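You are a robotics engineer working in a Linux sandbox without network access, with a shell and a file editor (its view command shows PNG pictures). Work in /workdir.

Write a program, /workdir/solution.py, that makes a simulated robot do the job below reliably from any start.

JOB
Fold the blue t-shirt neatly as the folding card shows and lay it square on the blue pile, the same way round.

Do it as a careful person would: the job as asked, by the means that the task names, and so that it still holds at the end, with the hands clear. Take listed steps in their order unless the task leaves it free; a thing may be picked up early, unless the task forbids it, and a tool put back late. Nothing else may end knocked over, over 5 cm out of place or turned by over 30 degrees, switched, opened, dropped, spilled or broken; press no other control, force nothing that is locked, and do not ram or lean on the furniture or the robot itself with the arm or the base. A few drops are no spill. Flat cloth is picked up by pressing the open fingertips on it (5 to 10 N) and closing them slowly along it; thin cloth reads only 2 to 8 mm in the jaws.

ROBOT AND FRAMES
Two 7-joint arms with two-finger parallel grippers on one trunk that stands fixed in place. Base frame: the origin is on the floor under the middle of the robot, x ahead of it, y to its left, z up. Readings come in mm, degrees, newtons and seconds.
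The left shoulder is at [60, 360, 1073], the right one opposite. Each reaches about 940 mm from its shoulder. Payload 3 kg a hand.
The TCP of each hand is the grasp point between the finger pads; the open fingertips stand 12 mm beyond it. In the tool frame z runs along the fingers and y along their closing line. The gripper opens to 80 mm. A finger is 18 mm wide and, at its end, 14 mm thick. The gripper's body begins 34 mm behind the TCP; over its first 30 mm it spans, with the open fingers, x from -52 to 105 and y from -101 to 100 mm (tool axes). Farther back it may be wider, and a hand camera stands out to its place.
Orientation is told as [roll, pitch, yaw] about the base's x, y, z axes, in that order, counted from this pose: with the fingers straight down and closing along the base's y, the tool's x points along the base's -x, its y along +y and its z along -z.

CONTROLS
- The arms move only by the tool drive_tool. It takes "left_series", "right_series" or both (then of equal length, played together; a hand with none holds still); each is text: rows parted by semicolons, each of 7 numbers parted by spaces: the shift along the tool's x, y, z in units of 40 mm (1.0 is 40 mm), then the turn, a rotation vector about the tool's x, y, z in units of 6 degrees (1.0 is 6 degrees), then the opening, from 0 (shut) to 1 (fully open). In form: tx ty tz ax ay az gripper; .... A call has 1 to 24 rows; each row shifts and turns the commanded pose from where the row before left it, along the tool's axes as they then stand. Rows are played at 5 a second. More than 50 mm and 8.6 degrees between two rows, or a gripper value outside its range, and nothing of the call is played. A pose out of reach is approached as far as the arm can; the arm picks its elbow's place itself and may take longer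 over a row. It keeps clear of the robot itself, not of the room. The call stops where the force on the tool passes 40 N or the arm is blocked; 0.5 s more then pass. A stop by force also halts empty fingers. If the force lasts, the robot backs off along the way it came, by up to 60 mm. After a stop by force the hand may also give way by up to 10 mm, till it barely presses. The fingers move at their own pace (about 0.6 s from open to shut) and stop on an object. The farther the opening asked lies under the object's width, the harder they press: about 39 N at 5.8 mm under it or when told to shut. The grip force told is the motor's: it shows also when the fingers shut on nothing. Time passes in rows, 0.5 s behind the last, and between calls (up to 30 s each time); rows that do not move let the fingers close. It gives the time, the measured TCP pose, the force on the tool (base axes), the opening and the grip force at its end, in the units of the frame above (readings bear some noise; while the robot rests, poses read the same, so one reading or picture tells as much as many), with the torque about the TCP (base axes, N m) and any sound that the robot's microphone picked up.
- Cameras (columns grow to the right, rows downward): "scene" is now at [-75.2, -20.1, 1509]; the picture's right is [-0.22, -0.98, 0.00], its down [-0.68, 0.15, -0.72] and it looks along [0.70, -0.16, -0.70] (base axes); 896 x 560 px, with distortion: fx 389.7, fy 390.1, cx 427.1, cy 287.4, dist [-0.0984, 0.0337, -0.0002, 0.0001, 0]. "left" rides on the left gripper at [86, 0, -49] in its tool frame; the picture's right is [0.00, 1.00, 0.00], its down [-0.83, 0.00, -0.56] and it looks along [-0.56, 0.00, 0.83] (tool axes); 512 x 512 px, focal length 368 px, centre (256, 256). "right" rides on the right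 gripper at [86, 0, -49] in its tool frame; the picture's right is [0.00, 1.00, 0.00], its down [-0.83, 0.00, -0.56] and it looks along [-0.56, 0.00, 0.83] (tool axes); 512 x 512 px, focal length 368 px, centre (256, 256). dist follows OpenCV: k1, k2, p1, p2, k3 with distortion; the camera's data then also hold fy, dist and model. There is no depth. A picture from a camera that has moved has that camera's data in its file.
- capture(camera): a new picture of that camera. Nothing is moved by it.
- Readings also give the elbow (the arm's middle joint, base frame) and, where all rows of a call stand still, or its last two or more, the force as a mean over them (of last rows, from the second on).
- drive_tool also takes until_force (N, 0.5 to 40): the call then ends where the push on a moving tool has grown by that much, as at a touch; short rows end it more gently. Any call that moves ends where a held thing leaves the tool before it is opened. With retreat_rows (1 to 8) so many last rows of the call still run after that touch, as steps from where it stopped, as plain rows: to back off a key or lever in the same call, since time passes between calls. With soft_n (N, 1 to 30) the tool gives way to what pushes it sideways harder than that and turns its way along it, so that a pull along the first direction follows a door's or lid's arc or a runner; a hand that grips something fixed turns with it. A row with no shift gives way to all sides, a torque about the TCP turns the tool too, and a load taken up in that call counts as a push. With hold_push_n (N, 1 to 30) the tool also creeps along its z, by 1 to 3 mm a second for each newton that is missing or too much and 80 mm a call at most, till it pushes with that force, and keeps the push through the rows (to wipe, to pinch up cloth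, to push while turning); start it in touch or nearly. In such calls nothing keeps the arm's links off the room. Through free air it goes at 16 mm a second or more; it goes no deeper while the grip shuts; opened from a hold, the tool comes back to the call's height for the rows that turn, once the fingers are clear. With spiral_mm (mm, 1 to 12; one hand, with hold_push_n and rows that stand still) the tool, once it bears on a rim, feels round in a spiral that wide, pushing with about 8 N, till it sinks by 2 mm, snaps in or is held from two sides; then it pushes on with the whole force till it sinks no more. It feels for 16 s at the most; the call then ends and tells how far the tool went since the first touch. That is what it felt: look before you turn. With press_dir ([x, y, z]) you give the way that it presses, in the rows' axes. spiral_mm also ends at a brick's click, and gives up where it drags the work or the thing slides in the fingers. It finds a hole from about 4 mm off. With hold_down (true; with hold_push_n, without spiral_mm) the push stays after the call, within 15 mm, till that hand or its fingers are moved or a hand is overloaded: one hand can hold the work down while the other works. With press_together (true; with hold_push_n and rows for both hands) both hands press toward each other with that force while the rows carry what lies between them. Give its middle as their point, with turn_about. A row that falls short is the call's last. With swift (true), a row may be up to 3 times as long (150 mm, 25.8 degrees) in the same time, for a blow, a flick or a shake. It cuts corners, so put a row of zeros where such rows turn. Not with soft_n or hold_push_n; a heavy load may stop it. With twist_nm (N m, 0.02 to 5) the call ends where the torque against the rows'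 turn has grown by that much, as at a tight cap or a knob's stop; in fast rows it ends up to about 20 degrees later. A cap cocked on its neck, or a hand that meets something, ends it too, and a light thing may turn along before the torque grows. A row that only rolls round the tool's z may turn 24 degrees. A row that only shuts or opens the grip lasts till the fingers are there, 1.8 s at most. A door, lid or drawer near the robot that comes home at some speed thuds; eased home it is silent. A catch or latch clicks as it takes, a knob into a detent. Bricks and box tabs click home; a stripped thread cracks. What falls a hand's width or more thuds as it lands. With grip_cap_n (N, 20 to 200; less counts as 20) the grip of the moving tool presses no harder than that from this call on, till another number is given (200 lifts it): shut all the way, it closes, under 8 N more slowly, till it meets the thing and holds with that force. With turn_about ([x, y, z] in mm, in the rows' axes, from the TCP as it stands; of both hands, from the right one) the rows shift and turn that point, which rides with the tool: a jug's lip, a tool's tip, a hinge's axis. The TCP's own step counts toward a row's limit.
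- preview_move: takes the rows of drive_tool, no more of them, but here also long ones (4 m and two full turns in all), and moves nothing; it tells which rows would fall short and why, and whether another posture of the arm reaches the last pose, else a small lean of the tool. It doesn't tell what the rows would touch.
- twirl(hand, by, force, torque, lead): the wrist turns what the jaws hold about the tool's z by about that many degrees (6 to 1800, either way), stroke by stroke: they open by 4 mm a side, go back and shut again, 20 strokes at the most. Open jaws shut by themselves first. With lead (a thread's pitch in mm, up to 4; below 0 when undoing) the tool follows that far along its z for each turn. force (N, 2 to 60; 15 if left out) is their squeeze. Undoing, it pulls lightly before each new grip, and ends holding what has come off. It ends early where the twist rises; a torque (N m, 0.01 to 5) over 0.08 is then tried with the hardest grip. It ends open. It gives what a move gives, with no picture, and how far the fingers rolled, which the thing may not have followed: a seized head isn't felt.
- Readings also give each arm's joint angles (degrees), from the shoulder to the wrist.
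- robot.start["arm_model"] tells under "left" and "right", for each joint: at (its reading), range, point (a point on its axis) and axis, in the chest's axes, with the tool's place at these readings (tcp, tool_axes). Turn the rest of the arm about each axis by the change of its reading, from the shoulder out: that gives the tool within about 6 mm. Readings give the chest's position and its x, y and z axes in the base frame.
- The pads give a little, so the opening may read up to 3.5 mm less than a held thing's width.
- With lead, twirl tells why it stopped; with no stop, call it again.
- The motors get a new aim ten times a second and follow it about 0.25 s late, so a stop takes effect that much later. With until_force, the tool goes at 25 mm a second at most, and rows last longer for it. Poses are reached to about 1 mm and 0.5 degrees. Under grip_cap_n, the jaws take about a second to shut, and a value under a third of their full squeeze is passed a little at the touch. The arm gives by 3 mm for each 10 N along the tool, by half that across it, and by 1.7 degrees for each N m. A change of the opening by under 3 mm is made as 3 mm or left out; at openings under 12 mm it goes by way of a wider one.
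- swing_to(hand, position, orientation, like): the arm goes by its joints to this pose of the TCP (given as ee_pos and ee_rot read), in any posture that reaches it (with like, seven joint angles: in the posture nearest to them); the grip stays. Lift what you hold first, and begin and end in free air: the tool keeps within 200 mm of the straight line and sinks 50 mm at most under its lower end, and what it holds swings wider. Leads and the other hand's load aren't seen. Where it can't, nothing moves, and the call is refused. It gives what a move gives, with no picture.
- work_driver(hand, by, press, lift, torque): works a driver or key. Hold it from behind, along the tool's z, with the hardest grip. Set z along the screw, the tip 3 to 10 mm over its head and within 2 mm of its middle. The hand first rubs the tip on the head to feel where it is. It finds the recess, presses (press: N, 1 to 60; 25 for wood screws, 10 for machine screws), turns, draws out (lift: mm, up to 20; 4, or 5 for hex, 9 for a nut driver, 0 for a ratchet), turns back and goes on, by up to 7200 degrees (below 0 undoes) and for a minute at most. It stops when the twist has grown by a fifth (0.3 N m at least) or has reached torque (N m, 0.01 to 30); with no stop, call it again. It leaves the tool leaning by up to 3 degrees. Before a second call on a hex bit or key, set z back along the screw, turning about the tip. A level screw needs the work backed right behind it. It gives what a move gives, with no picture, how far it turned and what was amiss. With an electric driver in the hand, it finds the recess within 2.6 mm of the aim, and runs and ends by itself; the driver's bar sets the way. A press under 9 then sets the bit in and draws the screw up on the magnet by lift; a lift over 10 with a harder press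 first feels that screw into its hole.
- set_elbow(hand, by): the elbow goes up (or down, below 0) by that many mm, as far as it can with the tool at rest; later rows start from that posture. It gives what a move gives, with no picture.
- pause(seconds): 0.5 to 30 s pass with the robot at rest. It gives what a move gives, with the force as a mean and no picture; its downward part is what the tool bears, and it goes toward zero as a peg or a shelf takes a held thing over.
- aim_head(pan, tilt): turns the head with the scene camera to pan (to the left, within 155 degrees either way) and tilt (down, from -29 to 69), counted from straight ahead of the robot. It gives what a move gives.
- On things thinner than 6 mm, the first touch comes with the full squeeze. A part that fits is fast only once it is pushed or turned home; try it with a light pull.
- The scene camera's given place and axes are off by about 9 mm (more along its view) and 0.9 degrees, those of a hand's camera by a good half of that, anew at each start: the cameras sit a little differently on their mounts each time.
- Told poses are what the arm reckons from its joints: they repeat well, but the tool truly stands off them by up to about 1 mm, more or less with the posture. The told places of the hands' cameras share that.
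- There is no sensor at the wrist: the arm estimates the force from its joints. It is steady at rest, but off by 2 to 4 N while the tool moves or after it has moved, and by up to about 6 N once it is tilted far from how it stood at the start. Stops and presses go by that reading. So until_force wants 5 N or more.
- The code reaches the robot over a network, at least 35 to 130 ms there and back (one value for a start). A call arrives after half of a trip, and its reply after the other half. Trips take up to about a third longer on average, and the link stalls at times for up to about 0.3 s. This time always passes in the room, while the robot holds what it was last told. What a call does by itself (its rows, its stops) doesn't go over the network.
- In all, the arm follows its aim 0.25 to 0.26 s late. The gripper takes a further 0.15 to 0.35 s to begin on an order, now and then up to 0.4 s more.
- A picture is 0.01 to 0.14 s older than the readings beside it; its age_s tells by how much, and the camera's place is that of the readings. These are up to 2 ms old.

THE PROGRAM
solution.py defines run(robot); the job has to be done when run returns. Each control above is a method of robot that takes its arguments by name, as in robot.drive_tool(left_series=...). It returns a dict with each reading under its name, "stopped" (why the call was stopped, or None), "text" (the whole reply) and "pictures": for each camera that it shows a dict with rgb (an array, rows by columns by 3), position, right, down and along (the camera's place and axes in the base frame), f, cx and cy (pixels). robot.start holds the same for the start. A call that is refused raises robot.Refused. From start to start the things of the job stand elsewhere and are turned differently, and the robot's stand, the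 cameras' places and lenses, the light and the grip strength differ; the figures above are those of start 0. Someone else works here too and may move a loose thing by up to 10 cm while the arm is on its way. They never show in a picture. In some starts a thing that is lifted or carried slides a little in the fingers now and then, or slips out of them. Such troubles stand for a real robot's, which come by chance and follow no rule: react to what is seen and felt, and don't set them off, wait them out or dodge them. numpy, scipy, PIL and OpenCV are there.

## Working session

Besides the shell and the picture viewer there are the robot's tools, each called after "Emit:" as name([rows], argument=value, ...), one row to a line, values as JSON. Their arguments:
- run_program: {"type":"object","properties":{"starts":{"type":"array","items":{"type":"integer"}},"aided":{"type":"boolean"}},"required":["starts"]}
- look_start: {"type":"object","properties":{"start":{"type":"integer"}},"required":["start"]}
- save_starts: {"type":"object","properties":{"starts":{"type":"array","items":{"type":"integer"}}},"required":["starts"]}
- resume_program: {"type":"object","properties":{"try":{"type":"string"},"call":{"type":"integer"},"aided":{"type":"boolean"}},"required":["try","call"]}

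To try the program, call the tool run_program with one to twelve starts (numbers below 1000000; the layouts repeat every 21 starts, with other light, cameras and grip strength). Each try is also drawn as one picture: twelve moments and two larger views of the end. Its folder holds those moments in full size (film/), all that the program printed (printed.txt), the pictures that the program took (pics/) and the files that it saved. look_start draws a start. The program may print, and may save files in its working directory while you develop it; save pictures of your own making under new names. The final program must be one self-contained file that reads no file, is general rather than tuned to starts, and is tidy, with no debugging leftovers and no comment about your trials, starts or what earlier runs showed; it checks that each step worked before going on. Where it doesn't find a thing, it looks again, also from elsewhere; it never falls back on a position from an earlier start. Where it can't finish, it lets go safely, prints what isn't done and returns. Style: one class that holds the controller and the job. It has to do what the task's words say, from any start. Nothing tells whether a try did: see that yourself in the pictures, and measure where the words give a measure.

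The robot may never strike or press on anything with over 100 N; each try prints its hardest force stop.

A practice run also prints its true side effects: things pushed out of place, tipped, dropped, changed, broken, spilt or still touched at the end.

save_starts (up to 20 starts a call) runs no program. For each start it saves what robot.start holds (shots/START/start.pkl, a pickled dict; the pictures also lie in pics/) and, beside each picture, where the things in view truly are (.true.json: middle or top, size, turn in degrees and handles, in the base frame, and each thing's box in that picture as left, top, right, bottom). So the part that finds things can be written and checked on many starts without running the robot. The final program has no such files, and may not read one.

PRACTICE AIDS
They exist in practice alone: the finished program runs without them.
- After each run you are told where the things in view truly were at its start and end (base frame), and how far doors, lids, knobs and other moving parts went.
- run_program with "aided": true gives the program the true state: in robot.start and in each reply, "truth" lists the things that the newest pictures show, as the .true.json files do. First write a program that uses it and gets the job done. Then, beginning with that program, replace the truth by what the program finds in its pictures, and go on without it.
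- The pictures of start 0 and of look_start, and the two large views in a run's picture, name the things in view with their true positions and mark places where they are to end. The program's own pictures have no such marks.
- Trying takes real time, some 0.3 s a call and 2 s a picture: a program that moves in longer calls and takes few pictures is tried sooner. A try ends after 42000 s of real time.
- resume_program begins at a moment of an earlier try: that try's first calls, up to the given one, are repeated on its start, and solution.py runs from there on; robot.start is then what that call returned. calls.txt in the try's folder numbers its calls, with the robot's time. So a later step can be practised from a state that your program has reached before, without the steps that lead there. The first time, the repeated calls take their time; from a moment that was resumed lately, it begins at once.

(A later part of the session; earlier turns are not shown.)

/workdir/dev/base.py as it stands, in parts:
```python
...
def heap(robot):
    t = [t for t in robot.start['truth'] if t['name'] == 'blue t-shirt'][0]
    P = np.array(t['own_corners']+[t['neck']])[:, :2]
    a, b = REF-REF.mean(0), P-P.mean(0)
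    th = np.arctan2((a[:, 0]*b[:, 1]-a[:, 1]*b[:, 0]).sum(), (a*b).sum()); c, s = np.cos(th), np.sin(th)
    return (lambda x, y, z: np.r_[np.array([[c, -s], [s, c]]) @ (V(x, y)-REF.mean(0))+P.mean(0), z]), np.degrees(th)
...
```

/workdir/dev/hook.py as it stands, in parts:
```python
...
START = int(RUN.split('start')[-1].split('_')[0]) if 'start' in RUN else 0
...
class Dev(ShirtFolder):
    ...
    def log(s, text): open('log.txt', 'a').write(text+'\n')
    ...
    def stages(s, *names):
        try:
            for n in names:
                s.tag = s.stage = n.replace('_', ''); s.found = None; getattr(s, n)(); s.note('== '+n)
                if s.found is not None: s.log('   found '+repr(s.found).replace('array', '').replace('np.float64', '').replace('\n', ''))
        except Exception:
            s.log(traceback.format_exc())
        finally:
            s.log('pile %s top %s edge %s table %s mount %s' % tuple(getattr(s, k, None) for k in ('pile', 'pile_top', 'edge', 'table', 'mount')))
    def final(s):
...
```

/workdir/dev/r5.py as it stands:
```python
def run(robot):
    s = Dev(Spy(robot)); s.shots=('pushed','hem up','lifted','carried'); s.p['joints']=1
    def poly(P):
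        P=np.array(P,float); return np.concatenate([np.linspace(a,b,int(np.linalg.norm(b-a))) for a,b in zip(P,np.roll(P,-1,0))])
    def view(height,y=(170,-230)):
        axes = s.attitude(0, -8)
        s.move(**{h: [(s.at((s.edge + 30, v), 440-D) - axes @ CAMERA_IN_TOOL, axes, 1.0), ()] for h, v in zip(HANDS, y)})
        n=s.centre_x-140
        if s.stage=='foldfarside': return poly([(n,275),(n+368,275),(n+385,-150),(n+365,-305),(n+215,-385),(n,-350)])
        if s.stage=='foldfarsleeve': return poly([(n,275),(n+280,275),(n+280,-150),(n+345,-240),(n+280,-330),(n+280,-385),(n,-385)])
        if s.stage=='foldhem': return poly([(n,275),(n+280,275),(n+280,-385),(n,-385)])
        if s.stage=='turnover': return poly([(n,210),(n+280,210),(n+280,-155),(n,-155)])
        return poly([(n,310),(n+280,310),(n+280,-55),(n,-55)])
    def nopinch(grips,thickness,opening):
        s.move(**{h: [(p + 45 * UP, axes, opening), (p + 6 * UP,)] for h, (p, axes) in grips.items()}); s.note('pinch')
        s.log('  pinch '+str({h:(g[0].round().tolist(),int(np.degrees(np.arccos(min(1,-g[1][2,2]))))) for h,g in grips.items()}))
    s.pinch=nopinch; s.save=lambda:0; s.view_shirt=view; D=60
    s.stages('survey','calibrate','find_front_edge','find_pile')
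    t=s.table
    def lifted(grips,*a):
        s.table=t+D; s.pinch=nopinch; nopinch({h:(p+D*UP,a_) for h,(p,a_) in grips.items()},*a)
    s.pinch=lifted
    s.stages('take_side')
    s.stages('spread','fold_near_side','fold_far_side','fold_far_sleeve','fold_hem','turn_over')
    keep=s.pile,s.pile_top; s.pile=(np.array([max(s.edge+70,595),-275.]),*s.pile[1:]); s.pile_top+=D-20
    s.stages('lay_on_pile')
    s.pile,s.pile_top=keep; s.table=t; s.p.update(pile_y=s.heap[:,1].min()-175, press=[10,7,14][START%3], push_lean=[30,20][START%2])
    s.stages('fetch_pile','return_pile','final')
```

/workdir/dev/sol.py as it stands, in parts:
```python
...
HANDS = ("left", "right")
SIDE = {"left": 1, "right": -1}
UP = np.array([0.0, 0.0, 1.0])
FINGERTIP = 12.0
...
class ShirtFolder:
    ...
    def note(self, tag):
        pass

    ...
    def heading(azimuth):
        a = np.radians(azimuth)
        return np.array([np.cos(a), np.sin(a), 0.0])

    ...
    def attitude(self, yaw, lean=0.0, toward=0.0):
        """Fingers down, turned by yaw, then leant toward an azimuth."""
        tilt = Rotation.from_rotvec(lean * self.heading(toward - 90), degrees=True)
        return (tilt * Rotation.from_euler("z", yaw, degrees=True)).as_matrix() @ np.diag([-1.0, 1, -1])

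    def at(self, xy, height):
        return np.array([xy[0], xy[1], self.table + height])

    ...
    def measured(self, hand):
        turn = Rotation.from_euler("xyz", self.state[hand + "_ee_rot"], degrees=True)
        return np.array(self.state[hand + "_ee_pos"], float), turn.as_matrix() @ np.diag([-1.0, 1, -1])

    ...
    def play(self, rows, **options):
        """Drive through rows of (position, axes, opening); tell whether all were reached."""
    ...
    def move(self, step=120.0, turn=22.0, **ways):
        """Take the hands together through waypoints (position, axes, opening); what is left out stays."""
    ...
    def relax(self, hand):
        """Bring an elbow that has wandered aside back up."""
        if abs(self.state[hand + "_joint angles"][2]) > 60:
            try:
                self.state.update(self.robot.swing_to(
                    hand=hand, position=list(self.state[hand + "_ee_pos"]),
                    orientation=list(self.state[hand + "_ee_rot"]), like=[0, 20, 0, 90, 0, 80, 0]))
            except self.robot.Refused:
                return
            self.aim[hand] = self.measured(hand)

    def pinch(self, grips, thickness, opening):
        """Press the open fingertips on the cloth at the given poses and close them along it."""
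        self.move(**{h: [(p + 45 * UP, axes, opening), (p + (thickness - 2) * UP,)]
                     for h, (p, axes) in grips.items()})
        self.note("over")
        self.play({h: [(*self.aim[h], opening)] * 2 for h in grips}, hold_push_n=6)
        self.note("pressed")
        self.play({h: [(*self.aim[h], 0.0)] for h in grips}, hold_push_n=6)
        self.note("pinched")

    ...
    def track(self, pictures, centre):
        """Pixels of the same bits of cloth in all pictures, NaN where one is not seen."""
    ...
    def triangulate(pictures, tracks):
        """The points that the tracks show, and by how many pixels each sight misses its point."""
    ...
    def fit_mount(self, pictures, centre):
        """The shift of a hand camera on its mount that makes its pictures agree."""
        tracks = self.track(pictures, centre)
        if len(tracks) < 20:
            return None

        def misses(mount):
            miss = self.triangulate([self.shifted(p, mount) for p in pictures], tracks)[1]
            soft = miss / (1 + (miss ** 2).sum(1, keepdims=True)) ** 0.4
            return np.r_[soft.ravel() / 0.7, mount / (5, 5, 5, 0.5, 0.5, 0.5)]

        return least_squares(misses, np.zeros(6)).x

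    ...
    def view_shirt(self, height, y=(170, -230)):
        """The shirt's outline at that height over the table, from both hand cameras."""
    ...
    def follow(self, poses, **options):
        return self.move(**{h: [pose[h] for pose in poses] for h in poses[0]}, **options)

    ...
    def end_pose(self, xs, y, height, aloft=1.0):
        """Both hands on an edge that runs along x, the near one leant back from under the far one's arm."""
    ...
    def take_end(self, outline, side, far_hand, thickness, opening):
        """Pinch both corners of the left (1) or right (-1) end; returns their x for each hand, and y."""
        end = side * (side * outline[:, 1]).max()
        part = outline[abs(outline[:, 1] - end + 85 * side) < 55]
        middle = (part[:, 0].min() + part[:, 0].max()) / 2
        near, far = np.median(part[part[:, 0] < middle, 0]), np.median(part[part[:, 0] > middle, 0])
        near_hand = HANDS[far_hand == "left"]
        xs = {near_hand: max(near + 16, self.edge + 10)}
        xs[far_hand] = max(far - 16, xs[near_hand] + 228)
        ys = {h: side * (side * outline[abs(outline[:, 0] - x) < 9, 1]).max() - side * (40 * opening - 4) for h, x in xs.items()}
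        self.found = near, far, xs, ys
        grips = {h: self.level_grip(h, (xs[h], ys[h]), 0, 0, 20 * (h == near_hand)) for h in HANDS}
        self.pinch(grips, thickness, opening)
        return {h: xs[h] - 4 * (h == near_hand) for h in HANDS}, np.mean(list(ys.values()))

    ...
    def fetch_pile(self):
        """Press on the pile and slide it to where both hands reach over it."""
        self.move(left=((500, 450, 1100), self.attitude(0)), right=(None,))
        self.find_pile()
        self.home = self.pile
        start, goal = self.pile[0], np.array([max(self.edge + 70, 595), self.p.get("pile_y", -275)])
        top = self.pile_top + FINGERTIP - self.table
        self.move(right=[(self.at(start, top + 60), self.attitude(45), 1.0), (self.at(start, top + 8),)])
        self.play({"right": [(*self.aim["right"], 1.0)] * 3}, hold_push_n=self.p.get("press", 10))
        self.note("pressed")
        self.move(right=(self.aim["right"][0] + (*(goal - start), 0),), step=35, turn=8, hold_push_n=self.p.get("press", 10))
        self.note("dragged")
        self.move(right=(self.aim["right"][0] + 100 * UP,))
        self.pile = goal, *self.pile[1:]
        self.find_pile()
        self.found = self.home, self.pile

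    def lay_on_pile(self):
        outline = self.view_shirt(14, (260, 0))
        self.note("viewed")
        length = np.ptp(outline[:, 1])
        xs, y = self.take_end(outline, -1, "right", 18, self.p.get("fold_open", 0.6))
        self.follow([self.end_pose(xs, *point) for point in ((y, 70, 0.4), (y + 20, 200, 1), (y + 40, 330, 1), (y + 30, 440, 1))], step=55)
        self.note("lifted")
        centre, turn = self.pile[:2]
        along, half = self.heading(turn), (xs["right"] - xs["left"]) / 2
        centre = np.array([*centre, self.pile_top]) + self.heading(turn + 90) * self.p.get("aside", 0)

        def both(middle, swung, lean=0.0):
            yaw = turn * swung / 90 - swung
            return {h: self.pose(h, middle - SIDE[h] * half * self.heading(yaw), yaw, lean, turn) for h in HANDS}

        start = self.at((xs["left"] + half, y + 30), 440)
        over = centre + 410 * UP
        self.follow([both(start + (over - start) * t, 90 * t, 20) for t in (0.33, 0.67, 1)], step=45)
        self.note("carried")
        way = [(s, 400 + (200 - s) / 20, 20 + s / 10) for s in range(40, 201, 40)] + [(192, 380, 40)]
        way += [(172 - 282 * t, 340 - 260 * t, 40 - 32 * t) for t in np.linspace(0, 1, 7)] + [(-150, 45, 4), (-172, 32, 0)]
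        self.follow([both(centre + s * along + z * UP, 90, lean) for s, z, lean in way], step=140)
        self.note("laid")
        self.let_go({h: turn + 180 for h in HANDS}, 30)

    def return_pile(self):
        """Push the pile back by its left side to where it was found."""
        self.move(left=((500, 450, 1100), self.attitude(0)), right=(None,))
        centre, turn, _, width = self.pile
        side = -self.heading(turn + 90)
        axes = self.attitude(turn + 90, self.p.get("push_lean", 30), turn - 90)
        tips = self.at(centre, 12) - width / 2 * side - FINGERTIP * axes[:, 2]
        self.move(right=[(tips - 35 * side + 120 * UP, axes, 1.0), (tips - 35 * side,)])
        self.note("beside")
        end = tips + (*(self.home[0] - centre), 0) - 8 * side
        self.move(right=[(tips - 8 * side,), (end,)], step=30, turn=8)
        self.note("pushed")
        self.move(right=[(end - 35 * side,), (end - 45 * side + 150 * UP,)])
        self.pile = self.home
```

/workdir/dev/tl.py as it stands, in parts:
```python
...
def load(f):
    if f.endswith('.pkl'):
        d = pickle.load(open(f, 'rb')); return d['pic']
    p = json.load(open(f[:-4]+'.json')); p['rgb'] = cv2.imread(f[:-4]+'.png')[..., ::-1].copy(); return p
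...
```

```bash
cd /workdir; for k in 3 7 8; do echo "-- $k"; sed -e 's/ own\[.*top[0-9]*//; s/ w[0-9.]*//g; s/ @.*//' runs/018_start$k/log.txt | cut -c1-300; done
```

```text
-- 3
2 == survey t2.4 L[402,619,1100] R[399,-620,1100] J[-13,-24,-22,137,-10,66,-29][-14,-24,-21,137,-9,65,-30]
17 == calibrate t12.6 L[699,-38,940] R[699,-377,939] J[40,46,-12,70,9,65,98][-5,24,3,106,-2,50,-70]
20 == find_front_edge t15.0 L[639,30,1035] R[648,-355,1033] J[23,44,5,56,10,104,27][5,29,-6,81,3,100,-1]
24 == find_pile t18.4 L[639,30,1035] R[766,-628,1112] J[23,44,5,56,10,105,27][-14,36,-4,64,-20,75,-102] F[2,-1,1] folded blue [780,-671,769]/None folded blue [786,-679,749]/None
pile (array([ 778.6, -674.2]), -0.41219329833984375, 351.8326229213792, 283.0790054448513) top 774.4252981434807 edge 560.0293931417642 table 740.0 mount {'left': array([-1.6, -0.7, -2.5,  0.1, -0. , -0.1]), 'right': array([ 3.6, -0. , -5.5,  0.1, -0.1, -1. ])}
28 pinch t22.7 L[848,63,820] R[657,-215,818] J[7,76,24,41,-3,53,-83][19,33,-6,112,6,35,14]
  pinch {'left': ([848.0, 63.0, 814.0], 19), 'right': ([658.0, -215.0, 812.0], 0)}
28 == take_side t22.7 L[848,63,820] R[657,-215,818] J[7,76,24,41,-3,53,-83][19,33,-6,112,6,35,14]
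   found (([852.8,  82. ]), ([ 645.6, -200.2]), 10.767404326104455, (([853.9,  78.7]), ([ 641., -208.])))
pile (array([ 778.6, -674.2]), -0.41219329833984375, 351.8326229213792, 283.0790054448513) top 774.4252981434807 edge 560.0293931417642 table 800.0 mount {'left': array([-1.6, -0.7, -2.5,  0.1, -0. , -0.1]), 'right': array([ 3.6, -0. , -5.5,  0.1, -0.1, -1. ])}
29 hanging t26.3 L[619,220,1515] R[620,-307,1555] J[-4,-9,19,79,-9,66,-74][16,-7,-8,70,-7,72,-82]
30 spread t30.2 L[470,249,842] R[384,-273,936] J[-8,8,21,152,-7,21,-70][21,-24,-7,166,-5,38,-71]
30 == spread t30.2 L[470,249,842] R[384,-273,936] J[-8,8,21,152,-7,21,-70][21,-24,-7,166,-5,38,-71]
32 == fold_near_side t34.7 L[660,250,939] R[773,-246,940] J[-8,20,19,113,-9,48,-74][17,39,-11,82,8,60,-120]
33 viewed t36.9 L[668,169,1120] R[668,-230,1120] J[7,20,12,83,-2,85,19][38,19,-31,87,11,84,5]
34 pinch t38.6 L[896,264,820] R[894,-296,821] J[-2,70,15,51,-5,44,-31][10,69,-14,50,28,49,-44]
  pinch {'left': ([896.0, 265.0, 814.0], 18), 'right': ([894.0, -295.0, 814.0], 16)}
35 flipped t40.5 L[753,262,826] R[755,-293,835] J[-14,48,27,89,-27,49,-112][11,43,-6,90,6,47,-133]
36 == fold_far_side t42.7 L[726,288,941] R[730,-319,949] J[-22,33,32,97,-21,56,-116][11,29,-8,97,5,55,-134]
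   found (([540.,   0.]), {'left': ([899.5, 263. ]), 'right': ([ 896.4, -293.1])})
37 viewed t44.9 L[668,170,1120] R[668,-230,1121] J[2,21,18,83,-4,85,20][33,18,-26,87,9,84,7]
38 pinch t46.6 L[668,170,1120] R[871,-235,820] J[2,21,18,83,-4,85,20][10,68,-7,50,19,55,-57]
  pinch {'right': ([871.0, -234.0, 814.0], 12)}
39 flipped t48.5 L[668,170,1120] R[649,-232,838] J[2,21,18,83,-4,85,20][15,29,-3,116,2,36,-115]
40 == fold_far_sleeve t50.7 L[668,170,1120] R[618,-253,953] J[2,21,18,83,-4,85,20][16,12,-5,122,2,46,-115]
   found (([540.,   0.]), ([ 873., -232.]))
41 viewed t52.7 L[668,170,1120] R[667,-230,1120] J[2,21,18,83,-4,85,20][24,17,-14,88,5,84,9]
42 pinch t54.7 L[804,256,818] R[566,256,820] J[0,56,12,72,-12,54,14][60,59,-11,68,-10,42,63]
  pinch {'left': ([804.0, 257.0, 812.0], 0), 'right': ([566.0, 257.0, 814.0], 19)}
44 hem up t57.3 L[804,257,1164] R[566,257,1165] J[-8,38,21,54,1,83,8][55,34,-5,64,-5,59,54]
45 hem folded t60.4 L[804,-44,841] R[565,-44,840] J[22,67,11,52,-13,44,33][52,27,-20,128,-14,10,49]
46 == fold_hem t62.8 L[804,-83,956] R[566,-83,956] J[26,64,11,41,-12,56,35][51,9,-22,133,-17,23,45]
   found (540.0293931417642, 820.0293931417642, {'right': 570.0293931417642, 'left': 804.0293931417642}, {'right': 257.0, 'left': 257.0})
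47 viewed t64.6 L[669,150,1119] R[668,-150,1120] J[5,22,17,81,-3,85,21][35,22,-21,81,10,86,14]
   SHORT call 48 {'left': ([804.0, 190.0, 818.0], [779.0, 182.0, 908.0]), 'right': ([566.0, 190.0, 820.0], [584.0, 126.0, 908.0])} stopped in row 5 (right hand): the force on the tool passed its limit at 40 N (the readings are from after the stop); the commanded pose is now the measured one
48 pinch t66.1 L[779,182,908] R[584,126,908] J[5,47,13,73,-10,64,18][60,37,-18,95,0,40,46]
  pinch {'left': ([804.0, 190.0, 812.0], 0), 'right': ([566.0, 190.0, 814.0], 19)}
50 lifted t70.0 L[803,367,1199] R[568,365,1200] J[-17,36,22,54,1,84,-1][64,46,-16,51,0,36,60]
51 laid t73.7 L[802,-34,832] R[567,-35,834] J[21,67,13,54,-16,44,34][59,30,-25,127,-3,10,42]
52 == turn_over t75.9 L[802,-73,947] R[566,-75,949] J[25,64,13,41,-14,58,35][63,11,-33,132,-12,22,42]
   found (540.0293931417642, 820.0293931417642, {'right': 570.0293931417642, 'left': 804.0293931417642}, {'right': 190.0, 'left': 190.0})
pile (array([ 778.6, -674.2]), -0.41219329833984375, 351.8326229213792, 283.0790054448513) top 774.4252981434807 edge 560.0293931417642 table 800.0 mount {'left': array([-1.6, -0.7, -2.5,  0.1, -0. , -0.1]), 'right': array([ 3.6, -0. , -5.5,  0.1, -0.1, -1. ])}
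53 viewed t78.6 L[667,262,1118] R[669,-1,1120] J[-22,18,36,90,-9,83,15][43,39,-24,55,18,96,24]
   SHORT call 54 {'left': ([566.0, -35.0, 820.0], [619.0, 124.0, 996.0]), 'right': ([803.0, -35.0, 819.0], [736.0, -18.0, 989.0])} left hand out of reach, approached as far as the arm can: row 2 (row 2: the armould meet the other arm; short by 13.0 mm and 1.0 degrees)
54 pinch t81.7 L[619,124,996] R[736,-18,989] J[-16,16,41,115,-17,49,34][4,52,40,61,-31,77,40]
  pinch {'left': ([566.0, -35.0, 814.0], 19), 'right': ([803.0, -35.0, 813.0], 5)}
   SHORT call 55 {'left': ([566.0, -5.0, 1240.0], [565.0, -2.0, 1208.0]), 'right': ([804.0, -5.0, 1240.0], [803.0, -4.0, 1241.0])} left hand out of reach, approached as far as the arm can: row 13 (row 13: the armould meet the other arm; short by 31.0 mm and 0.0 degrees)
56 lifted t84.9 L[565,-2,1208] R[803,-4,1241] J[-15,-5,49,110,5,49,32][-4,45,52,53,-26,59,30]
58 carried t88.0 L[631,-157,1224] R[629,-395,1224] J[22,43,50,49,-51,86,-34][-37,-12,30,114,10,57,80]
59 laid t94.2 L[458,-156,847] R[459,-393,846] J[2,58,61,100,-59,61,-6][-39,4,33,156,-7,20,90]
60 == lay_on_pile t96.4 L[418,-155,961] R[418,-393,960] J[-5,49,74,105,-51,68,-5][-34,-26,31,160,19,44,71] F[-2,-1,-1] 
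   found (540.0293931417642, 820.0293931417642, {'left': 570.0293931417642, 'right': 804.0293931417642}, {'left': -35.0, 'right': -35.0})
pile (array([ 630., -275.]), -0.41219329833984375, 351.8326229213792, 283.0790054448513) top 814.4252981434807 edge 560.0293931417642 table 800.0 mount {'left': array([-1.6, -0.7, -2.5,  0.1, -0. , -0.1]), 'right': array([ 3.6, -0. , -5.5,  0.1, -0.1, -1. ])}
   SHORT call 62 {'right': ([694.0, -613.0, 1112.0], [561.0, -508.0, 1041.0])} right hand out of reach, approached as far as the arm can: row 5 (row 5: joint 2, 7 at its end (1 is at the shoulder); short by 13.0 mm and 6.0 degrees)
   SHORT call 64 {'right': ([764.0, -613.0, 1112.0], [561.0, -510.0, 1041.0])} right hand out of reach, approached as far as the arm can: row 1 (row 1: joint 2, 7 at its end (1 is at the shoulder); short by 59.0 mm and 21.0 degrees)
Traceback (most recent call last):
  File "solution.py", line 752, in stages
    s.tag = s.stage = n.replace('_', ''); s.found = None; getattr(s, n)(); s.note('== '+n)
                                                          ~~~~~~~~~~~~~^^
  File "solution.py", line 651, in fetch_pile
    self.find_pile()
    ~~~~~~~~~~~~~~^^
  File "solution.py", line 435, in find_pile
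    raise self.Failed("the pileas not found")
<run_path>.ShirtFolder.Failed: the pileas not found

pile (array([ 778.6, -674.2]), -0.41219329833984375, 351.8326229213792, 283.0790054448513) top 737.443097517966 edge 560.0293931417642 table 740.0 mount {'left': array([-1.6, -0.7, -2.5,  0.1, -0. , -0.1]), 'right': array([ 3.6, -0. , -5.5,  0.1, -0.1, -1. ])}
-- 7
2 == survey t2.5 L[400,619,1100] R[400,-620,1100] J[1,-27,-34,137,-16,67,-24][-18,-23,-18,137,-8,65,-31]
17 == calibrate t12.1 L[581,-90,940] R[581,-430,939] J[59,34,-21,93,14,56,102][3,7,-11,131,2,42,-79]
20 == find_front_edge t14.6 L[537,-27,1034] R[537,-408,1034] J[40,30,-9,80,20,96,29][8,9,-13,110,-1,91,-6]
24 == find_pile t17.9 L[538,-27,1033] R[686,-631,1111] J[40,30,-9,80,20,96,29][-6,19,-15,91,-18,64,-103] F[0,0,0] folded blue [716,-699,769]/None folded blue [722,-707,749]/None
pile (array([ 713.5, -701. ]), 0.0, 351.0, 281.0) top 775.9721180044146 edge 508.65099200291314 table 740.0 mount {'left': array([-5. ,  6.4,  7.4,  0.1,  0.3, -0.2]), 'right': array([ 3. ,  3.9,  2.1,  0.2,  0.2, -0.3])}
28 pinch t23.2 L[745,-10,817] R[556,-280,818] J[26,62,4,58,-5,60,-64][21,20,-10,136,9,24,7]
  pinch {'left': ([745.0, -10.0, 812.0], 0), 'right': ([555.0, -280.0, 812.0], 0)}
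28 == take_side t23.2 L[745,-10,817] R[556,-280,818] J[26,62,4,58,-5,60,-64][21,20,-10,136,9,24,7]
   found (([749.8,  13.2]), ([ 543.2, -264.6]), 10.5319774212263, (([749.1,  12.9]), ([ 539. , -271.9])))
pile (array([ 713.5, -701. ]), 0.0, 351.0, 281.0) top 775.9721180044146 edge 508.65099200291314 table 800.0 mount {'left': array([-5. ,  6.4,  7.4,  0.1,  0.3, -0.2]), 'right': array([ 3. ,  3.9,  2.1,  0.2,  0.2, -0.3])}
29 hanging t26.6 L[620,221,1515] R[620,-307,1555] J[16,-8,1,79,-13,66,-72][23,-7,-14,70,-8,72,-82]
30 spread t30.6 L[450,250,842] R[385,-268,972] J[11,5,5,155,-1,20,-73][28,-30,-14,164,-9,46,-67]
30 == spread t30.6 L[450,250,842] R[385,-268,972] J[11,5,5,155,-1,20,-73][28,-30,-14,164,-9,46,-67]
32 == fold_near_side t34.9 L[640,250,938] R[753,-247,941] J[10,16,1,118,0,46,-79][22,36,-16,88,11,58,-122]
33 viewed t37.0 L[618,170,1119] R[617,-230,1119] J[21,10,-3,97,3,81,17][48,9,-38,101,7,80,8]
34 pinch t39.0 L[877,264,818] R[875,-294,819] J[5,68,2,50,5,53,-32][13,70,-19,48,26,58,-41]
  pinch {'left': ([878.0, 264.0, 813.0], 10), 'right': ([875.0, -294.0, 813.0], 8)}
35 flipped t40.9 L[733,262,826] R[736,-293,834] J[-4,42,14,96,-14,44,-119][15,40,-11,96,11,44,-136]
36 == fold_far_side t43.0 L[707,289,940] R[710,-319,949] J[-9,27,17,103,-10,52,-123][15,25,-12,103,7,52,-136]
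   found (([520.,   0.]), {'left': ([879.5, 263. ]), 'right': ([ 876.4, -293.1])})
37 viewed t45.3 L[617,170,1119] R[617,-230,1119] J[11,10,8,97,1,81,18][36,8,-26,101,5,80,10]
38 pinch t47.1 L[617,170,1119] R[852,-232,819] J[11,10,8,97,1,81,18][14,68,-12,48,16,62,-52]
  pinch {'right': ([852.0, -233.0, 813.0], 3)}
39 flipped t49.0 L[617,170,1119] R[629,-232,839] J[11,10,8,97,1,81,18][17,26,-4,120,4,34,-115]
40 == fold_far_sleeve t51.6 L[617,170,1119] R[599,-252,954] J[11,10,8,96,1,81,18][16,9,-4,126,1,45,-115]
   found (([520.,   0.]), ([ 852.9, -232. ]))
41 viewed t53.5 L[617,170,1119] R[617,-230,1120] J[11,10,8,96,1,81,18][21,7,-9,100,3,80,12]
42 pinch t56.1 L[784,257,817] R[532,257,821] J[6,51,3,80,-3,50,9][60,55,-6,76,-18,40,69]
  pinch {'left': ([784.0, 257.0, 812.0], 0), 'right': ([532.0, 257.0, 814.0], 19)}
44 hem up t58.0 L[784,257,1165] R[531,257,1166] J[-2,37,10,53,8,89,7][54,28,1,73,-10,56,58]
45 hem folded t61.9 L[784,-41,839] R[532,-42,841] J[27,65,4,53,-4,50,30][53,24,-20,133,-25,9,60]
46 == fold_hem t64.0 L[784,-80,954] R[532,-82,955] J[30,62,4,43,-4,60,33][50,4,-19,138,-24,22,52]
   found (520.0, 800.0, {'right': 536.0, 'left': 784.0}, {'right': 257.0, 'left': 257.0})
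47 viewed t66.5 L[617,150,1120] R[618,-150,1120] J[16,12,4,95,2,81,20][39,12,-21,95,7,82,16]
48 pinch t68.9 L[784,190,817] R[533,190,820] J[12,53,1,75,-1,52,14][66,47,-17,94,-8,30,62]
  pinch {'left': ([784.0, 190.0, 812.0], 0), 'right': ([532.0, 190.0, 814.0], 19)}
50 lifted t72.7 L[784,366,1199] R[532,365,1195] J[-34,46,61,51,-27,93,11][64,43,-11,52,-4,45,62]
51 laid t76.0 L[784,-34,834] R[529,-39,832] J[10,72,39,50,-43,57,43][62,26,-26,133,-11,8,50]
52 == turn_over t78.4 L[784,-75,950] R[531,-77,948] J[17,69,39,37,-39,68,40][66,6,-34,137,-20,22,50]
   found (520.0, 800.0, {'right': 536.0, 'left': 784.0}, {'right': 190.0, 'left': 190.0})
pile (array([ 713.5, -701. ]), 0.0, 351.0, 281.0) top 775.9721180044146 edge 508.65099200291314 table 800.0 mount {'left': array([-5. ,  6.4,  7.4,  0.1,  0.3, -0.2]), 'right': array([ 3. ,  3.9,  2.1,  0.2,  0.2, -0.3])}
53 viewed t80.5 L[618,259,1119] R[617,0,1118] J[-52,15,68,102,-12,81,19][52,28,-27,75,15,88,25]
   SHORT call 54 {'left': ([532.0, -35.0, 820.0], [569.0, 93.0, 972.0]), 'right': ([784.0, -35.0, 818.0], [740.0, -30.0, 920.0])} left hand out of reach, approached as far as the arm can: row 3 (row 3: the armould meet the other arm; short by 74.0 mm and 5.0 degrees)
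54 pinch t82.2 L[569,93,972] R[740,-30,920] J[-32,18,62,124,-29,44,48][40,52,-24,65,20,70,17]
  pinch {'left': ([532.0, -35.0, 814.0], 19), 'right': ([784.0, -35.0, 812.0], 0)}
   SHORT call 55 {'left': ([532.0, -5.0, 1240.0], [531.0, -2.0, 1211.0]), 'right': ([784.0, -5.0, 1240.0], [785.0, -4.0, 1240.0])} left hand out of reach, approached as far as the arm can: row 13 (row 13: the armould meet the other arm; short by 29.0 mm and 0.0 degrees)
56 lifted t85.5 L[531,-2,1211] R[785,-4,1240] J[-70,21,116,114,-28,53,56][34,37,-20,51,29,67,13]
58 carried t89.1 L[595,-148,1226] R[595,-399,1228] J[-100,-36,127,62,17,77,-54][41,-22,-39,119,-17,59,98]
59 laid t93.6 L[425,-149,848] R[422,-400,849] J[-92,-38,144,109,31,44,-55][43,-3,-51,163,-8,20,89]
60 == lay_on_pile t95.7 L[384,-150,963] R[382,-400,964] J[-81,-22,136,113,19,52,-45][27,-38,-39,165,-30,50,106] F[1,1,-1] 
   found (520.0, 800.0, {'left': 536.0, 'right': 784.0}, {'left': -35.0, 'right': -35.0})
pile (array([ 595., -275.]), 0.0, 351.0, 281.0) top 815.9721180044146 edge 508.65099200291314 table 800.0 mount {'left': array([-5. ,  6.4,  7.4,  0.1,  0.3, -0.2]), 'right': array([ 3. ,  3.9,  2.1,  0.2,  0.2, -0.3])}
67 pressed t104.0 L[500,450,1099] R[712,-702,798] J[-125,37,123,132,-32,72,14][117,-71,-125,74,-59,64,-48] F-0,2
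68 dragged t105.4 L[500,449,1099] R[594,-700,793] J[-125,37,123,132,-32,72,14][97,-60,-123,103,-64,55,-42] F[0,-1,0] folded blue [716,-699,769]/None folded blue [722,-707,749]/None
73 == fetch_pile t108.9 L[500,450,1099] R[582,-639,1113] J[-125,37,123,132,-32,72,14][78,-31,-87,110,-55,76,-83] F[2,1,0] folded blue [716,-699,769]/None folded blue [722,-707,749]/None
   found ((([ 713.5, -702. ]), 0.0, 348.0, 278.0), (([ 697.8, -699.1]), -1.3803558349609375, 330.38602247156234, 282.35178306330954))
75 beside t111.2 L[500,451,1100] R[703,-518,766] J[-125,37,123,132,-32,72,14][127,-63,-128,95,-81,64,-54]
77 pushed t112.3 L[500,450,1099] R[717,-549,764] J[-125,37,123,132,-32,72,14][128,-65,-129,90,-80,64,-59] F[1,1,0] folded blue [716,-701,769]/None folded blue [722,-708,749]/None folding card[1072,-726,879]/None
78 == return_pile t114.3 L[500,449,1099] R[720,-505,913] J[-125,37,123,132,-32,73,14][125,-52,-118,95,-69,74,-61] F[1,2,0] folded blue [716,-701,769]/None folded blue [722,-708,749]/None folding card[1072,-726,879]/None
82 == final t117.6 L[500,449,1100] R[433,-704,933] J[-125,37,123,132,-32,73,15][45,-37,-98,144,-44,22,-18] F[0,0,1] folded blue [716,-701,769]/None folded blue [722,-708,749]/None
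pile (array([ 713.5, -702. ]), 0.0, 348.0, 278.0) top 774.6715205325719 edge 508.65099200291314 table 740.0 mount {'left': array([-5. ,  6.4,  7.4,  0.1,  0.3, -0.2]), 'right': array([ 3. ,  3.9,  2.1,  0.2,  0.2, -0.3])}
-- 8
2 == survey t2.3 L[399,620,1100] R[399,-621,1100] J[-9,-25,-26,137,-11,66,-28][-14,-24,-21,137,-9,65,-30]
17 == calibrate t11.9 L[672,-31,939] R[674,-371,940] J[46,41,-17,80,13,61,96][-3,20,2,112,-1,48,-70]
20 == find_front_edge t14.2 L[597,31,1034] R[598,-350,1034] J[28,35,-2,71,14,100,26][6,19,-6,96,2,95,0]
24 == find_pile t17.5 L[598,31,1034] R[750,-625,1112] J[28,35,-2,71,14,100,26][-12,32,-5,71,-19,72,-102] F[1,-1,-2] folded blue [760,-654,769]/None folded blue [766,-662,749]/None
pile (array([ 757.6, -657.3]), 1.1934894323349, 353.069220727744, 285.2089457464051) top 772.976460638114 edge 558.6382626285628 table 740.0 mount {'left': array([ 5.5,  3.3,  7.3,  0.1, -0.7,  0.7]), 'right': array([ 9.9, -0.7,  9.2,  0.3,  0.1, -0. ])}
28 pinch t21.0 L[781,80,820] R[630,-212,819] J[17,60,7,62,-7,58,-62][20,30,-5,118,5,32,8]
  pinch {'left': ([780.0, 80.0, 812.0], 0), 'right': ([629.0, -212.0, 812.0], 0)}
28 == take_side t21.0 L[781,80,820] R[630,-212,819] J[17,60,7,62,-7,58,-62][20,30,-5,118,5,32,8]
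   found (([781.5, 103.8]), ([ 615.1, -199.2]), 18.659880789418512, (([778. , 105.9]), ([ 612. , -206.7])))
pile (array([ 757.6, -657.3]), 1.1934894323349, 353.069220727744, 285.2089457464051) top 772.976460638114 edge 558.6382626285628 table 800.0 mount {'left': array([ 5.5,  3.3,  7.3,  0.1, -0.7,  0.7]), 'right': array([ 9.9, -0.7,  9.2,  0.3,  0.1, -0. ])}
29 hanging t24.3 L[620,221,1514] R[619,-307,1556] J[8,-8,8,79,-11,66,-73][16,-7,-8,71,-7,71,-83]
30 spread t28.1 L[468,250,841] R[384,-273,939] J[2,7,12,152,-3,21,-73][24,-25,-10,166,-8,39,-70]
30 == spread t28.1 L[468,250,841] R[384,-273,939] J[2,7,12,152,-3,21,-73][24,-25,-10,166,-8,39,-70]
32 == fold_near_side t32.6 L[659,250,938] R[771,-247,941] J[2,20,9,113,-4,48,-77][18,38,-12,82,8,60,-120]
33 viewed t34.7 L[667,170,1119] R[667,-230,1120] J[15,20,2,83,2,85,16][40,19,-34,88,12,84,4]
34 pinch t36.4 L[894,265,819] R[892,-296,821] J[1,69,8,50,3,45,-34][10,70,-15,49,28,50,-44]
  pinch {'left': ([895.0, 265.0, 814.0], 17), 'right': ([892.0, -295.0, 814.0], 15)}
35 flipped t38.4 L[751,263,826] R[755,-294,835] J[-8,46,19,90,-19,47,-116][13,43,-9,91,8,46,-134]
36 == fold_far_side t40.7 L[725,289,940] R[729,-319,950] J[-14,31,23,98,-14,54,-120][12,28,-9,98,5,54,-135]
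   found (([538.6,   0. ]), {'left': ([898.1, 263. ]), 'right': ([ 895. , -293.1])})
37 viewed t43.0 L[667,170,1119] R[667,-230,1120] J[9,20,9,84,-1,85,18][33,18,-26,88,9,84,6]
38 pinch t45.0 L[667,170,1120] R[870,-235,820] J[9,20,9,83,-1,85,18][12,69,-9,48,21,57,-56]
  pinch {'right': ([870.0, -234.0, 814.0], 11)}
39 flipped t47.1 L[667,170,1120] R[647,-232,838] J[9,20,9,83,-1,85,18][19,29,-7,116,6,35,-117]
40 == fold_far_sleeve t49.2 L[667,170,1119] R[618,-253,954] J[9,20,9,83,-1,85,18][18,12,-7,122,2,46,-116]
   found (([538.6,   0. ]), ([ 871.6, -232. ]))
41 viewed t51.2 L[667,170,1120] R[667,-230,1121] J[9,20,9,83,-1,85,18][26,17,-16,88,6,84,9]
42 pinch t54.0 L[802,257,818] R[564,257,821] J[1,55,10,72,-10,54,12][70,62,-25,69,7,42,55]
  pinch {'left': ([803.0, 257.0, 812.0], 0), 'right': ([565.0, 257.0, 814.0], 19)}
44 hem up t55.8 L[803,257,1165] R[564,257,1166] J[-6,39,18,51,3,85,8][67,35,-24,64,8,59,48]
45 hem folded t59.6 L[803,-42,840] R[565,-44,841] J[23,67,10,51,-11,45,32][64,29,-29,128,6,10,34]
46 == fold_hem t61.9 L[803,-82,955] R[565,-84,956] J[27,65,9,39,-10,58,34][74,11,-44,133,-7,22,38]
   found (538.6382626285628, 818.6382626285628, {'right': 568.6382626285628, 'left': 802.6382626285628}, {'right': 257.0, 'left': 257.0})
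47 viewed t64.6 L[667,150,1119] R[668,-149,1120] J[9,21,12,82,-1,85,20][51,26,-42,81,18,88,8]
48 pinch t66.3 L[803,189,817] R[565,190,820] J[5,58,12,67,-12,56,18][77,55,-34,88,19,33,44]
  pinch {'left': ([803.0, 190.0, 812.0], 0), 'right': ([565.0, 190.0, 814.0], 19)}
50 lifted t69.6 L[803,365,1200] R[564,365,1201] J[-24,38,36,53,-8,85,3][73,48,-32,52,18,36,53]
51 laid t73.7 L[802,-36,834] R[565,-34,834] J[18,69,20,51,-23,47,37][71,34,-34,126,22,11,24]
52 == turn_over t76.6 L[802,-76,948] R[566,-75,949] J[23,66,20,39,-21,59,36][88,17,-57,132,9,21,27]
   found (538.6382626285628, 818.6382626285628, {'right': 568.6382626285628, 'left': 802.6382626285628}, {'right': 190.0, 'left': 190.0})
pile (array([ 757.6, -657.3]), 1.1934894323349, 353.069220727744, 285.2089457464051) top 772.976460638114 edge 558.6382626285628 table 800.0 mount {'left': array([ 5.5,  3.3,  7.3,  0.1, -0.7,  0.7]), 'right': array([ 9.9, -0.7,  9.2,  0.3,  0.1, -0. ])}
53 viewed t79.2 L[666,260,1118] R[667,1,1120] J[-19,18,33,89,-8,84,15][51,42,-40,56,28,97,20]
   SHORT call 54 {'left': ([565.0, -35.0, 820.0], [623.0, 136.0, 1008.0]), 'right': ([801.0, -35.0, 819.0], [734.0, -17.0, 989.0])} left hand out of reach, approached as far as the arm can: row 2 (row 2: the armould meet the other arm; short by 31.0 mm and 2.0 degrees)
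54 pinch t83.1 L[623,136,1008] R[734,-17,989] J[-15,15,39,114,-13,52,31][1,53,45,62,-35,78,41]
  pinch {'left': ([565.0, -35.0, 814.0], 19), 'right': ([801.0, -35.0, 813.0], 5)}
   SHORT call 55 {'left': ([565.0, -5.0, 1240.0], [564.0, -4.0, 1214.0]), 'right': ([803.0, -5.0, 1240.0], [803.0, -6.0, 1240.0])} left hand out of reach, approached as far as the arm can: row 14 (row 14: the armould meet the other arm; short by 26.0 mm and 0.0 degrees)
56 lifted t87.2 L[564,-4,1214] R[803,-6,1240] J[-9,-4,43,109,4,50,33][-4,47,56,51,-30,62,31]
58 carried t90.8 L[628,-155,1224] R[632,-393,1224] J[22,42,48,50,-50,86,-32][-48,-13,40,113,13,58,77]
59 laid t95.5 L[455,-162,845] R[460,-398,846] J[11,48,48,101,-45,52,-10][-52,5,44,156,-10,21,90]
60 == lay_on_pile t97.7 L[415,-162,960] R[420,-399,960] J[5,36,59,106,-36,59,-11][-43,-28,40,159,25,46,64] F[1,0,-2] 
   found (538.6382626285628, 818.6382626285628, {'left': 568.6382626285628, 'right': 802.6382626285628}, {'left': -35.0, 'right': -35.0})
pile (array([ 628.6, -275. ]), 1.1934894323349, 353.069220727744, 285.2089457464051) top 812.976460638114 edge 558.6382626285628 table 800.0 mount {'left': array([ 5.5,  3.3,  7.3,  0.1, -0.7,  0.7]), 'right': array([ 9.9, -0.7,  9.2,  0.3,  0.1, -0. ])}
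   SHORT call 66 {'right': ([758.0, -655.0, 789.0], [758.0, -654.0, 792.0])} stopped in row 4 (right hand): the force on the tool passed its limit at 40 N (the readings are from after the stop); the commanded pose is now the measured one
67 pressed t108.2 L[498,449,1098] R[759,-655,788] J[-50,-23,35,134,14,66,-23][-41,64,28,66,-30,57,-55] F-0,11
68 dragged t109.5 L[499,449,1098] R[634,-615,788] J[-50,-23,35,134,14,66,-23][-52,43,29,107,-32,38,-48] F[10,-2,16] folded blue [641,-618,767]/None folded blue [648,-625,749]/None
   SHORT call 69 {'right': ([634.0, -615.0, 888.0], [629.0, -614.0, 876.0])} 
73 == fetch_pile t114.2 L[499,449,1098] R[614,-553,1115] J[-50,-23,35,134,14,66,-23][-58,3,45,112,-27,64,-91] F[1,-1,1] folded blue [640,-617,769]/None folded blue [647,-624,749]/None
   found ((([ 757.6, -654.8]), 1.0322448015213013, 355.8431436163021, 285.42214126566864), (([ 637.2, -618.9]), 1.22757887840271, 354.0758592977158, 282.81364720426905))
75 beside t116.6 L[498,450,1098] R[634,-433,767] J[-50,-23,35,134,14,66,-23][-34,44,34,113,-75,55,-39]
77 pushed t118.3 L[499,448,1098] R[754,-500,766] J[-50,-23,35,134,14,66,-23][-30,59,32,84,-71,61,-56] F[-1,-1,2] folded blue [663,-648,769]/None folded blue [659,-646,749]/None
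78 == return_pile t119.7 L[499,448,1098] R[753,-454,916] J[-50,-23,35,134,14,66,-23][-32,44,40,89,-62,70,-61] F[1,2,2] folded blue [663,-648,769]/None folded blue [659,-646,749]/None
82 == final t123.7 L[498,449,1098] R[477,-655,936] J[-50,-23,35,134,14,66,-23][-81,2,47,145,44,18,-75] F[-1,-2,0] folded blue [663,-648,769]/None folded blue [659,-646,749]/None
pile (array([ 757.6, -654.8]), 1.0322448015213013, 355.8431436163021, 285.42214126566864) top 772.4383610415276 edge 558.6382626285628 table 740.0 mount {'left': array([ 5.5,  3.3,  7.3,  0.1, -0.7,  0.7]), 'right': array([ 9.9, -0.7,  9.2,  0.3,  0.1, -0. ])}
```

```bash
cd /workdir
python - <<'E'
s=open('dev/sol.py').read()
def rep(a,b):
    global s
    assert s.count(a)==1,(s.count(a),a); s=s.replace(a,b)
rep('''[2]) > 60:''','''[2]) > 24:''')
rep('''        self.move(**{h: [(p + 45 * UP, axes, opening), (p + (thickness - 2) * UP,)]
                     for h, (p, axes) in grips.items()})
        self.note("over")
''','''        if second:
            self.move(**{h: (p + 55 * UP + (0, 230 * SIDE[h] * (h == second), 0), axes, opening) for h, (p, axes) in grips.items()})
        self.move(step=49 if second else 120, **{h: [(p + 45 * UP, axes, opening), (p + (thickness - 2) * UP,)]
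                                                 for h, (p, axes) in grips.items()})
        self.note("over")
''')
rep('def pinch(self, grips, thickness, opening):','def pinch(self, grips, thickness, opening, second=None):')
rep('self.pinch(grips, thickness, opening)\n        return {h: xs','self.pinch(grips, thickness, opening, near_hand)\n        return {h: xs')
rep('self.view_shirt(14, (260, 0))','self.view_shirt(14, (290, -40))')
rep('''        self.follow([self.end_pose(xs, *point) for point in ((y, 70, 0.4), (y + 20, 200, 1), (y + 40, 330, 1), (y + 30, 440, 1))], step=55)
        self.note("lifted")
''','''        self.follow([self.end_pose(xs, *point) for point in ((y, 70, 0.4), (y + 30, 200, 1), (y + 55, 320, 1), (y + 55, 390, 1))], step=45)
        self.note("lifted")
''')
rep('''        start = self.at((xs["left"] + half, y + 30), 440)
        over = centre + 410 * UP
        self.follow([both(start + (over - start) * t, 90 * t, 20) for t in (0.33, 0.67, 1)], step=45)
''','''        start = self.at((xs["left"] + half, y + 55), 450)
        over = centre + 410 * UP
        self.follow([both(start + (over - start) * t, swung, 20) for t, swung in ((0, 25), (0.3, 60), (0.7, 90), (1, 90))], step=45, turn=12)
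''')
rep('''        self.move(right=[(self.at(start, top + 60), self.attitude(45), 1.0), (self.at(start, top + 8),)])
        self.play({"right": [(*self.aim["right"], 1.0)] * 3}, hold_push_n=self.p.get("press", 10))
''','''        self.move(right=[(self.at(start, top + 70), self.attitude(45), 1.0), (self.at(start, top + 22),)])
        self.move(right=(self.at(start, top - 15),), step=5, turn=8, until_force=6)
        self.pile_top = self.measured("right")[0][2] - FINGERTIP
        self.play({"right": [(*self.aim["right"], 1.0)] * 2}, hold_push_n=self.p.get("press", 10))
''')
rep('''        tracks = self.track(pictures, centre)
        self.pile_top = centre[2] = np.median(self.triangulate(pictures, tracks)[0][:, 2]) if len(tracks) > 3 else centre[2]
''','''        tracks = self.track(pictures, centre)
        centre[2] = np.median(self.triangulate(pictures, tracks)[0][:, 2]) if len(tracks) > 3 else centre[2]
        self.pile_face = centre[2]
''')
rep('''        top = self.pile_top + FINGERTIP - self.table
''','''        top = self.pile_face + FINGERTIP - self.table
''')
a=s.index('    def return_pile(')
s=s[:a]+'''    def return_pile(self):
        """Push the pile back by its left side to where it was found."""
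        self.move(left=((500, 450, 1100), self.attitude(0)), right=(self.aim["right"][0] + (120, 0, 120), self.attitude(0)))
        self.relax("right")
        centre, turn, _, width = self.pile
        way = np.array([*(self.home[0] - centre), 0])
        inward = -self.heading(turn + 90)
        axes = self.attitude(turn + 90, 35, turn - 90)
        tips = self.at(centre, 13) - (width / 2 + 6) * way / (way @ inward) - FINGERTIP * axes[:, 2]
        self.move(right=[(tips - 35 * inward + 130 * UP, axes, 1.0), (tips - 35 * inward,)])
        self.note("beside")
        self.move(right=[(tips - 8 * inward,), (tips + 10 * way / np.linalg.norm(way),), (tips + way,)], step=30, turn=8)
        self.note("pushed")
        self.move(right=[(tips + way - 35 * inward,), (tips + way - 45 * inward + 150 * UP,)])
        self.pile = self.home
'''
open('dev/sol.py','w').write(s)
s=open('dev/hook.py').read()
rep("'pile', 'pile_top', 'edge', 'table', 'mount'","'pile', 'pile_top', 'edge', 'table', 'mount'")
rep("""        finally:
            s.log(""","""        if 'find_pile' in names:
            s.log(""")
open('dev/hook.py','w').write(s)
s=open('dev/r5.py').read()
rep("        n=s.centre_x-140\n","        for h in HANDS: s.relax(h)\n        n=s.centre_x-140\n")
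rep("""    def nopinch(grips,thickness,opening):
        s.move(**{h: [(p + 45 * UP, axes, opening), (p + 6 * UP,)] for h, (p, axes) in grips.items()}); s.note('pinch')
        s.log('  pinch '+str({h:(g[0].round().tolist(),int(np.degrees(np.arccos(min(1,-g[1][2,2]))))) for h,g in grips.items()}))
""","""    def nopinch(grips,thickness,opening,second=None):
        if second: s.move(**{h: (p + 55 * UP + (0, 230 * SIDE[h] * (h == second), 0), axes, opening) for h, (p, axes) in grips.items()})
        s.move(step=49 if second else 120,**{h: [(p + 45 * UP, axes, opening), (p + 6 * UP,)] for h, (p, axes) in grips.items()}); s.note('pinch')
""")
rep("keep=s.pile,s.pile_top; s.pile=(np.array([max(s.edge+70,595),-275.]),*s.pile[1:]); s.pile_top+=D-20","keep=s.pile; s.pile=(np.array([max(s.edge+70,595),-275.]),*s.pile[1:]); s.pile_top=779+15")
rep("s.pile,s.pile_top=keep; s.table=t; s.p.update(pile_y=s.heap[:,1].min()-175, press=[10,7,14][START%3], push_lean=[30,20][START%2])\n    s.stages('fetch_pile','return_pile','final')",
    "s.pile=keep; s.table=t; s.move(left=((500,450,1100),s.attitude(0)),right=((550,-400,1100),s.attitude(0))); s.relax('right'); y=s.heap[:,1].min()-175; s.p.update(pile_y=y); e=s.edge; s.edge=s.pile[0][0]-70-(y-s.pile[0][1])*.36\n    s.stages('fetch_pile','return_pile','final')")
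open('dev/r5.py','w').write(s)
E
cat dev/sol.py dev/hook.py dev/r5.py > solution.py; python -c "import solution"; python - <<'E'
import json,glob,pickle
for k in range(21):
    t=json.load(open(glob.glob(f'/workdir/shots/{k}/pics/*scene.true.json')[0]))['things']
    print(k,[ (x['name'][:8],x.get('centre')) for x in t])
E
```

```text
0 [('blue t-s', [755.0, -169.0, 755.0])]
1 [('blue t-s', [750.0, -189.0, 755.0])]
2 [('blue t-s', [661.0, -207.0, 755.0])]
3 [('blue t-s', [777.0, -188.0, 755.0])]
4 [('blue t-s', [745.0, -171.0, 755.0])]
5 [('blue t-s', [717.0, -244.0, 755.0])]
6 [('blue t-s', [779.0, -184.0, 755.0])]
7 [('blue t-s', [676.0, -253.0, 755.0])]
8 [('blue t-s', [745.0, -171.0, 755.0])]
9 [('blue t-s', [729.0, -206.0, 755.0])]
10 [('blue t-s', [760.0, -206.0, 755.0]), ('folded b', [710.0, -654.0, 769.0]), ('folded b', [716.0, -662.0, 749.0])]
11 [('blue t-s', [711.0, -231.0, 755.0])]
12 [('blue t-s', [719.0, -277.0, 755.0])]
13 [('blue t-s', [755.0, -174.0, 755.0])]
14 [('blue t-s', [722.0, -174.0, 755.0])]
15 [('blue t-s', [710.0, -250.0, 755.0])]
16 [('blue t-s', [762.0, -154.0, 755.0]), ('folded b', [764.0, -671.0, 769.0])]
17 [('blue t-s', [734.0, -141.0, 755.0])]
18 [('blue t-s', [682.0, -246.0, 755.0])]
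19 [('blue t-s', [765.0, -148.0, 755.0])]
20 [('blue t-s', [678.0, -240.0, 755.0])]
```

```bash
cd /workdir; sed -i "s/    s.stages('fetch_pile','return_pile','final')/    s.stages('fetch_pile'); s.home=(s.home[0]+(54,-150),*s.home[1:]); s.log(str(s.home)); s.stages('return_pile','final')/" dev/r5.py; cat dev/sol.py dev/hook.py dev/r5.py > solution.py; python -c "import solution"
```

```text
(no output)
```

Emit:
run_program(starts=[3,7,17], aided=true)

```text
start 3: the program ran to its end; ended at 142 s after 90 calls; force stops 0; side effects: gown pile was pushed out of place; picture: runs/019_start3/film.png
truly, at the start (base frame, mm): blue t-shirt middle [777.0, -188.0, 755.0], its own corners (two of the hem, then the upper outer ends) [[853.0, 82.0, 755.0], [824.0, 71.0, 742.0], [888.0, -82.0, 771.0], [644.0, -219.0, 751.0]], the middle of its top edge [799.0, -340.0, 747.0], 32% lying open
truly, at the end (base frame, mm): blue t-shirt middle [777.0, -188.0, 755.0], its own corners (two of the hem, then the upper outer ends) [[853.0, 82.0, 755.0], [824.0, 71.0, 742.0], [888.0, -82.0, 771.0], [644.0, -219.0, 751.0]], the middle of its top edge [799.0, -340.0, 747.0], 31% lying open; folded blue t-shirt middle [830.0, -818.0, 769.0], turned -92.0 degrees; folded blue t-shirt middle [833.0, -819.0, 749.0], turned -93.0 degrees

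start 7: the program ran to its end; ended at 140 s after 91 calls; force stops 3, the hardest at 40 N; side effects: gown pile was pushed out of place; picture: runs/019_start7/film.png
truly, at the start (base frame, mm): blue t-shirt middle [676.0, -253.0, 755.0], its own corners (two of the hem, then the upper outer ends) [[750.0, 17.0, 755.0], [721.0, 6.0, 742.0], [786.0, -146.0, 771.0], [543.0, -285.0, 751.0]], the middle of its top edge [698.0, -404.0, 747.0], 32% lying open
truly, at the end (base frame, mm): blue t-shirt middle [676.0, -253.0, 755.0], its own corners (two of the hem, then the upper outer ends) [[750.0, 17.0, 755.0], [721.0, 6.0, 742.0], [786.0, -146.0, 771.0], [543.0, -285.0, 751.0]], the middle of its top edge [698.0, -404.0, 747.0], 32% lying open; folded blue t-shirt middle [745.0, -800.0, 769.0], turned -91.0 degrees; folded blue t-shirt middle [749.0, -789.0, 749.0], turned -93.0 degrees

start 17: the program ran to its end; ended at 140 s after 89 calls; force stops 1, the hardest at 40 N; side effects: gown pile was pushed out of place; picture: runs/019_start17/film.png
truly, at the start (base frame, mm): blue t-shirt middle [734.0, -141.0, 755.0], its own corners (two of the hem, then the upper outer ends) [[799.0, 133.0, 755.0], [771.0, 120.0, 742.0], [841.0, -30.0, 771.0], [602.0, -177.0, 751.0]], the middle of its top edge [761.0, -291.0, 747.0], 32% lying open
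truly, at the end (base frame, mm): blue t-shirt middle [734.0, -141.0, 755.0], its own corners (two of the hem, then the upper outer ends) [[799.0, 133.0, 755.0], [771.0, 120.0, 742.0], [841.0, -30.0, 771.0], [602.0, -177.0, 751.0]], the middle of its top edge [761.0, -291.0, 747.0], 32% lying open; folded blue t-shirt middle [827.0, -819.0, 769.0], turned -99.0 degrees; folded blue t-shirt middle [827.0, -809.0, 749.0], turned -102.0 degrees
```

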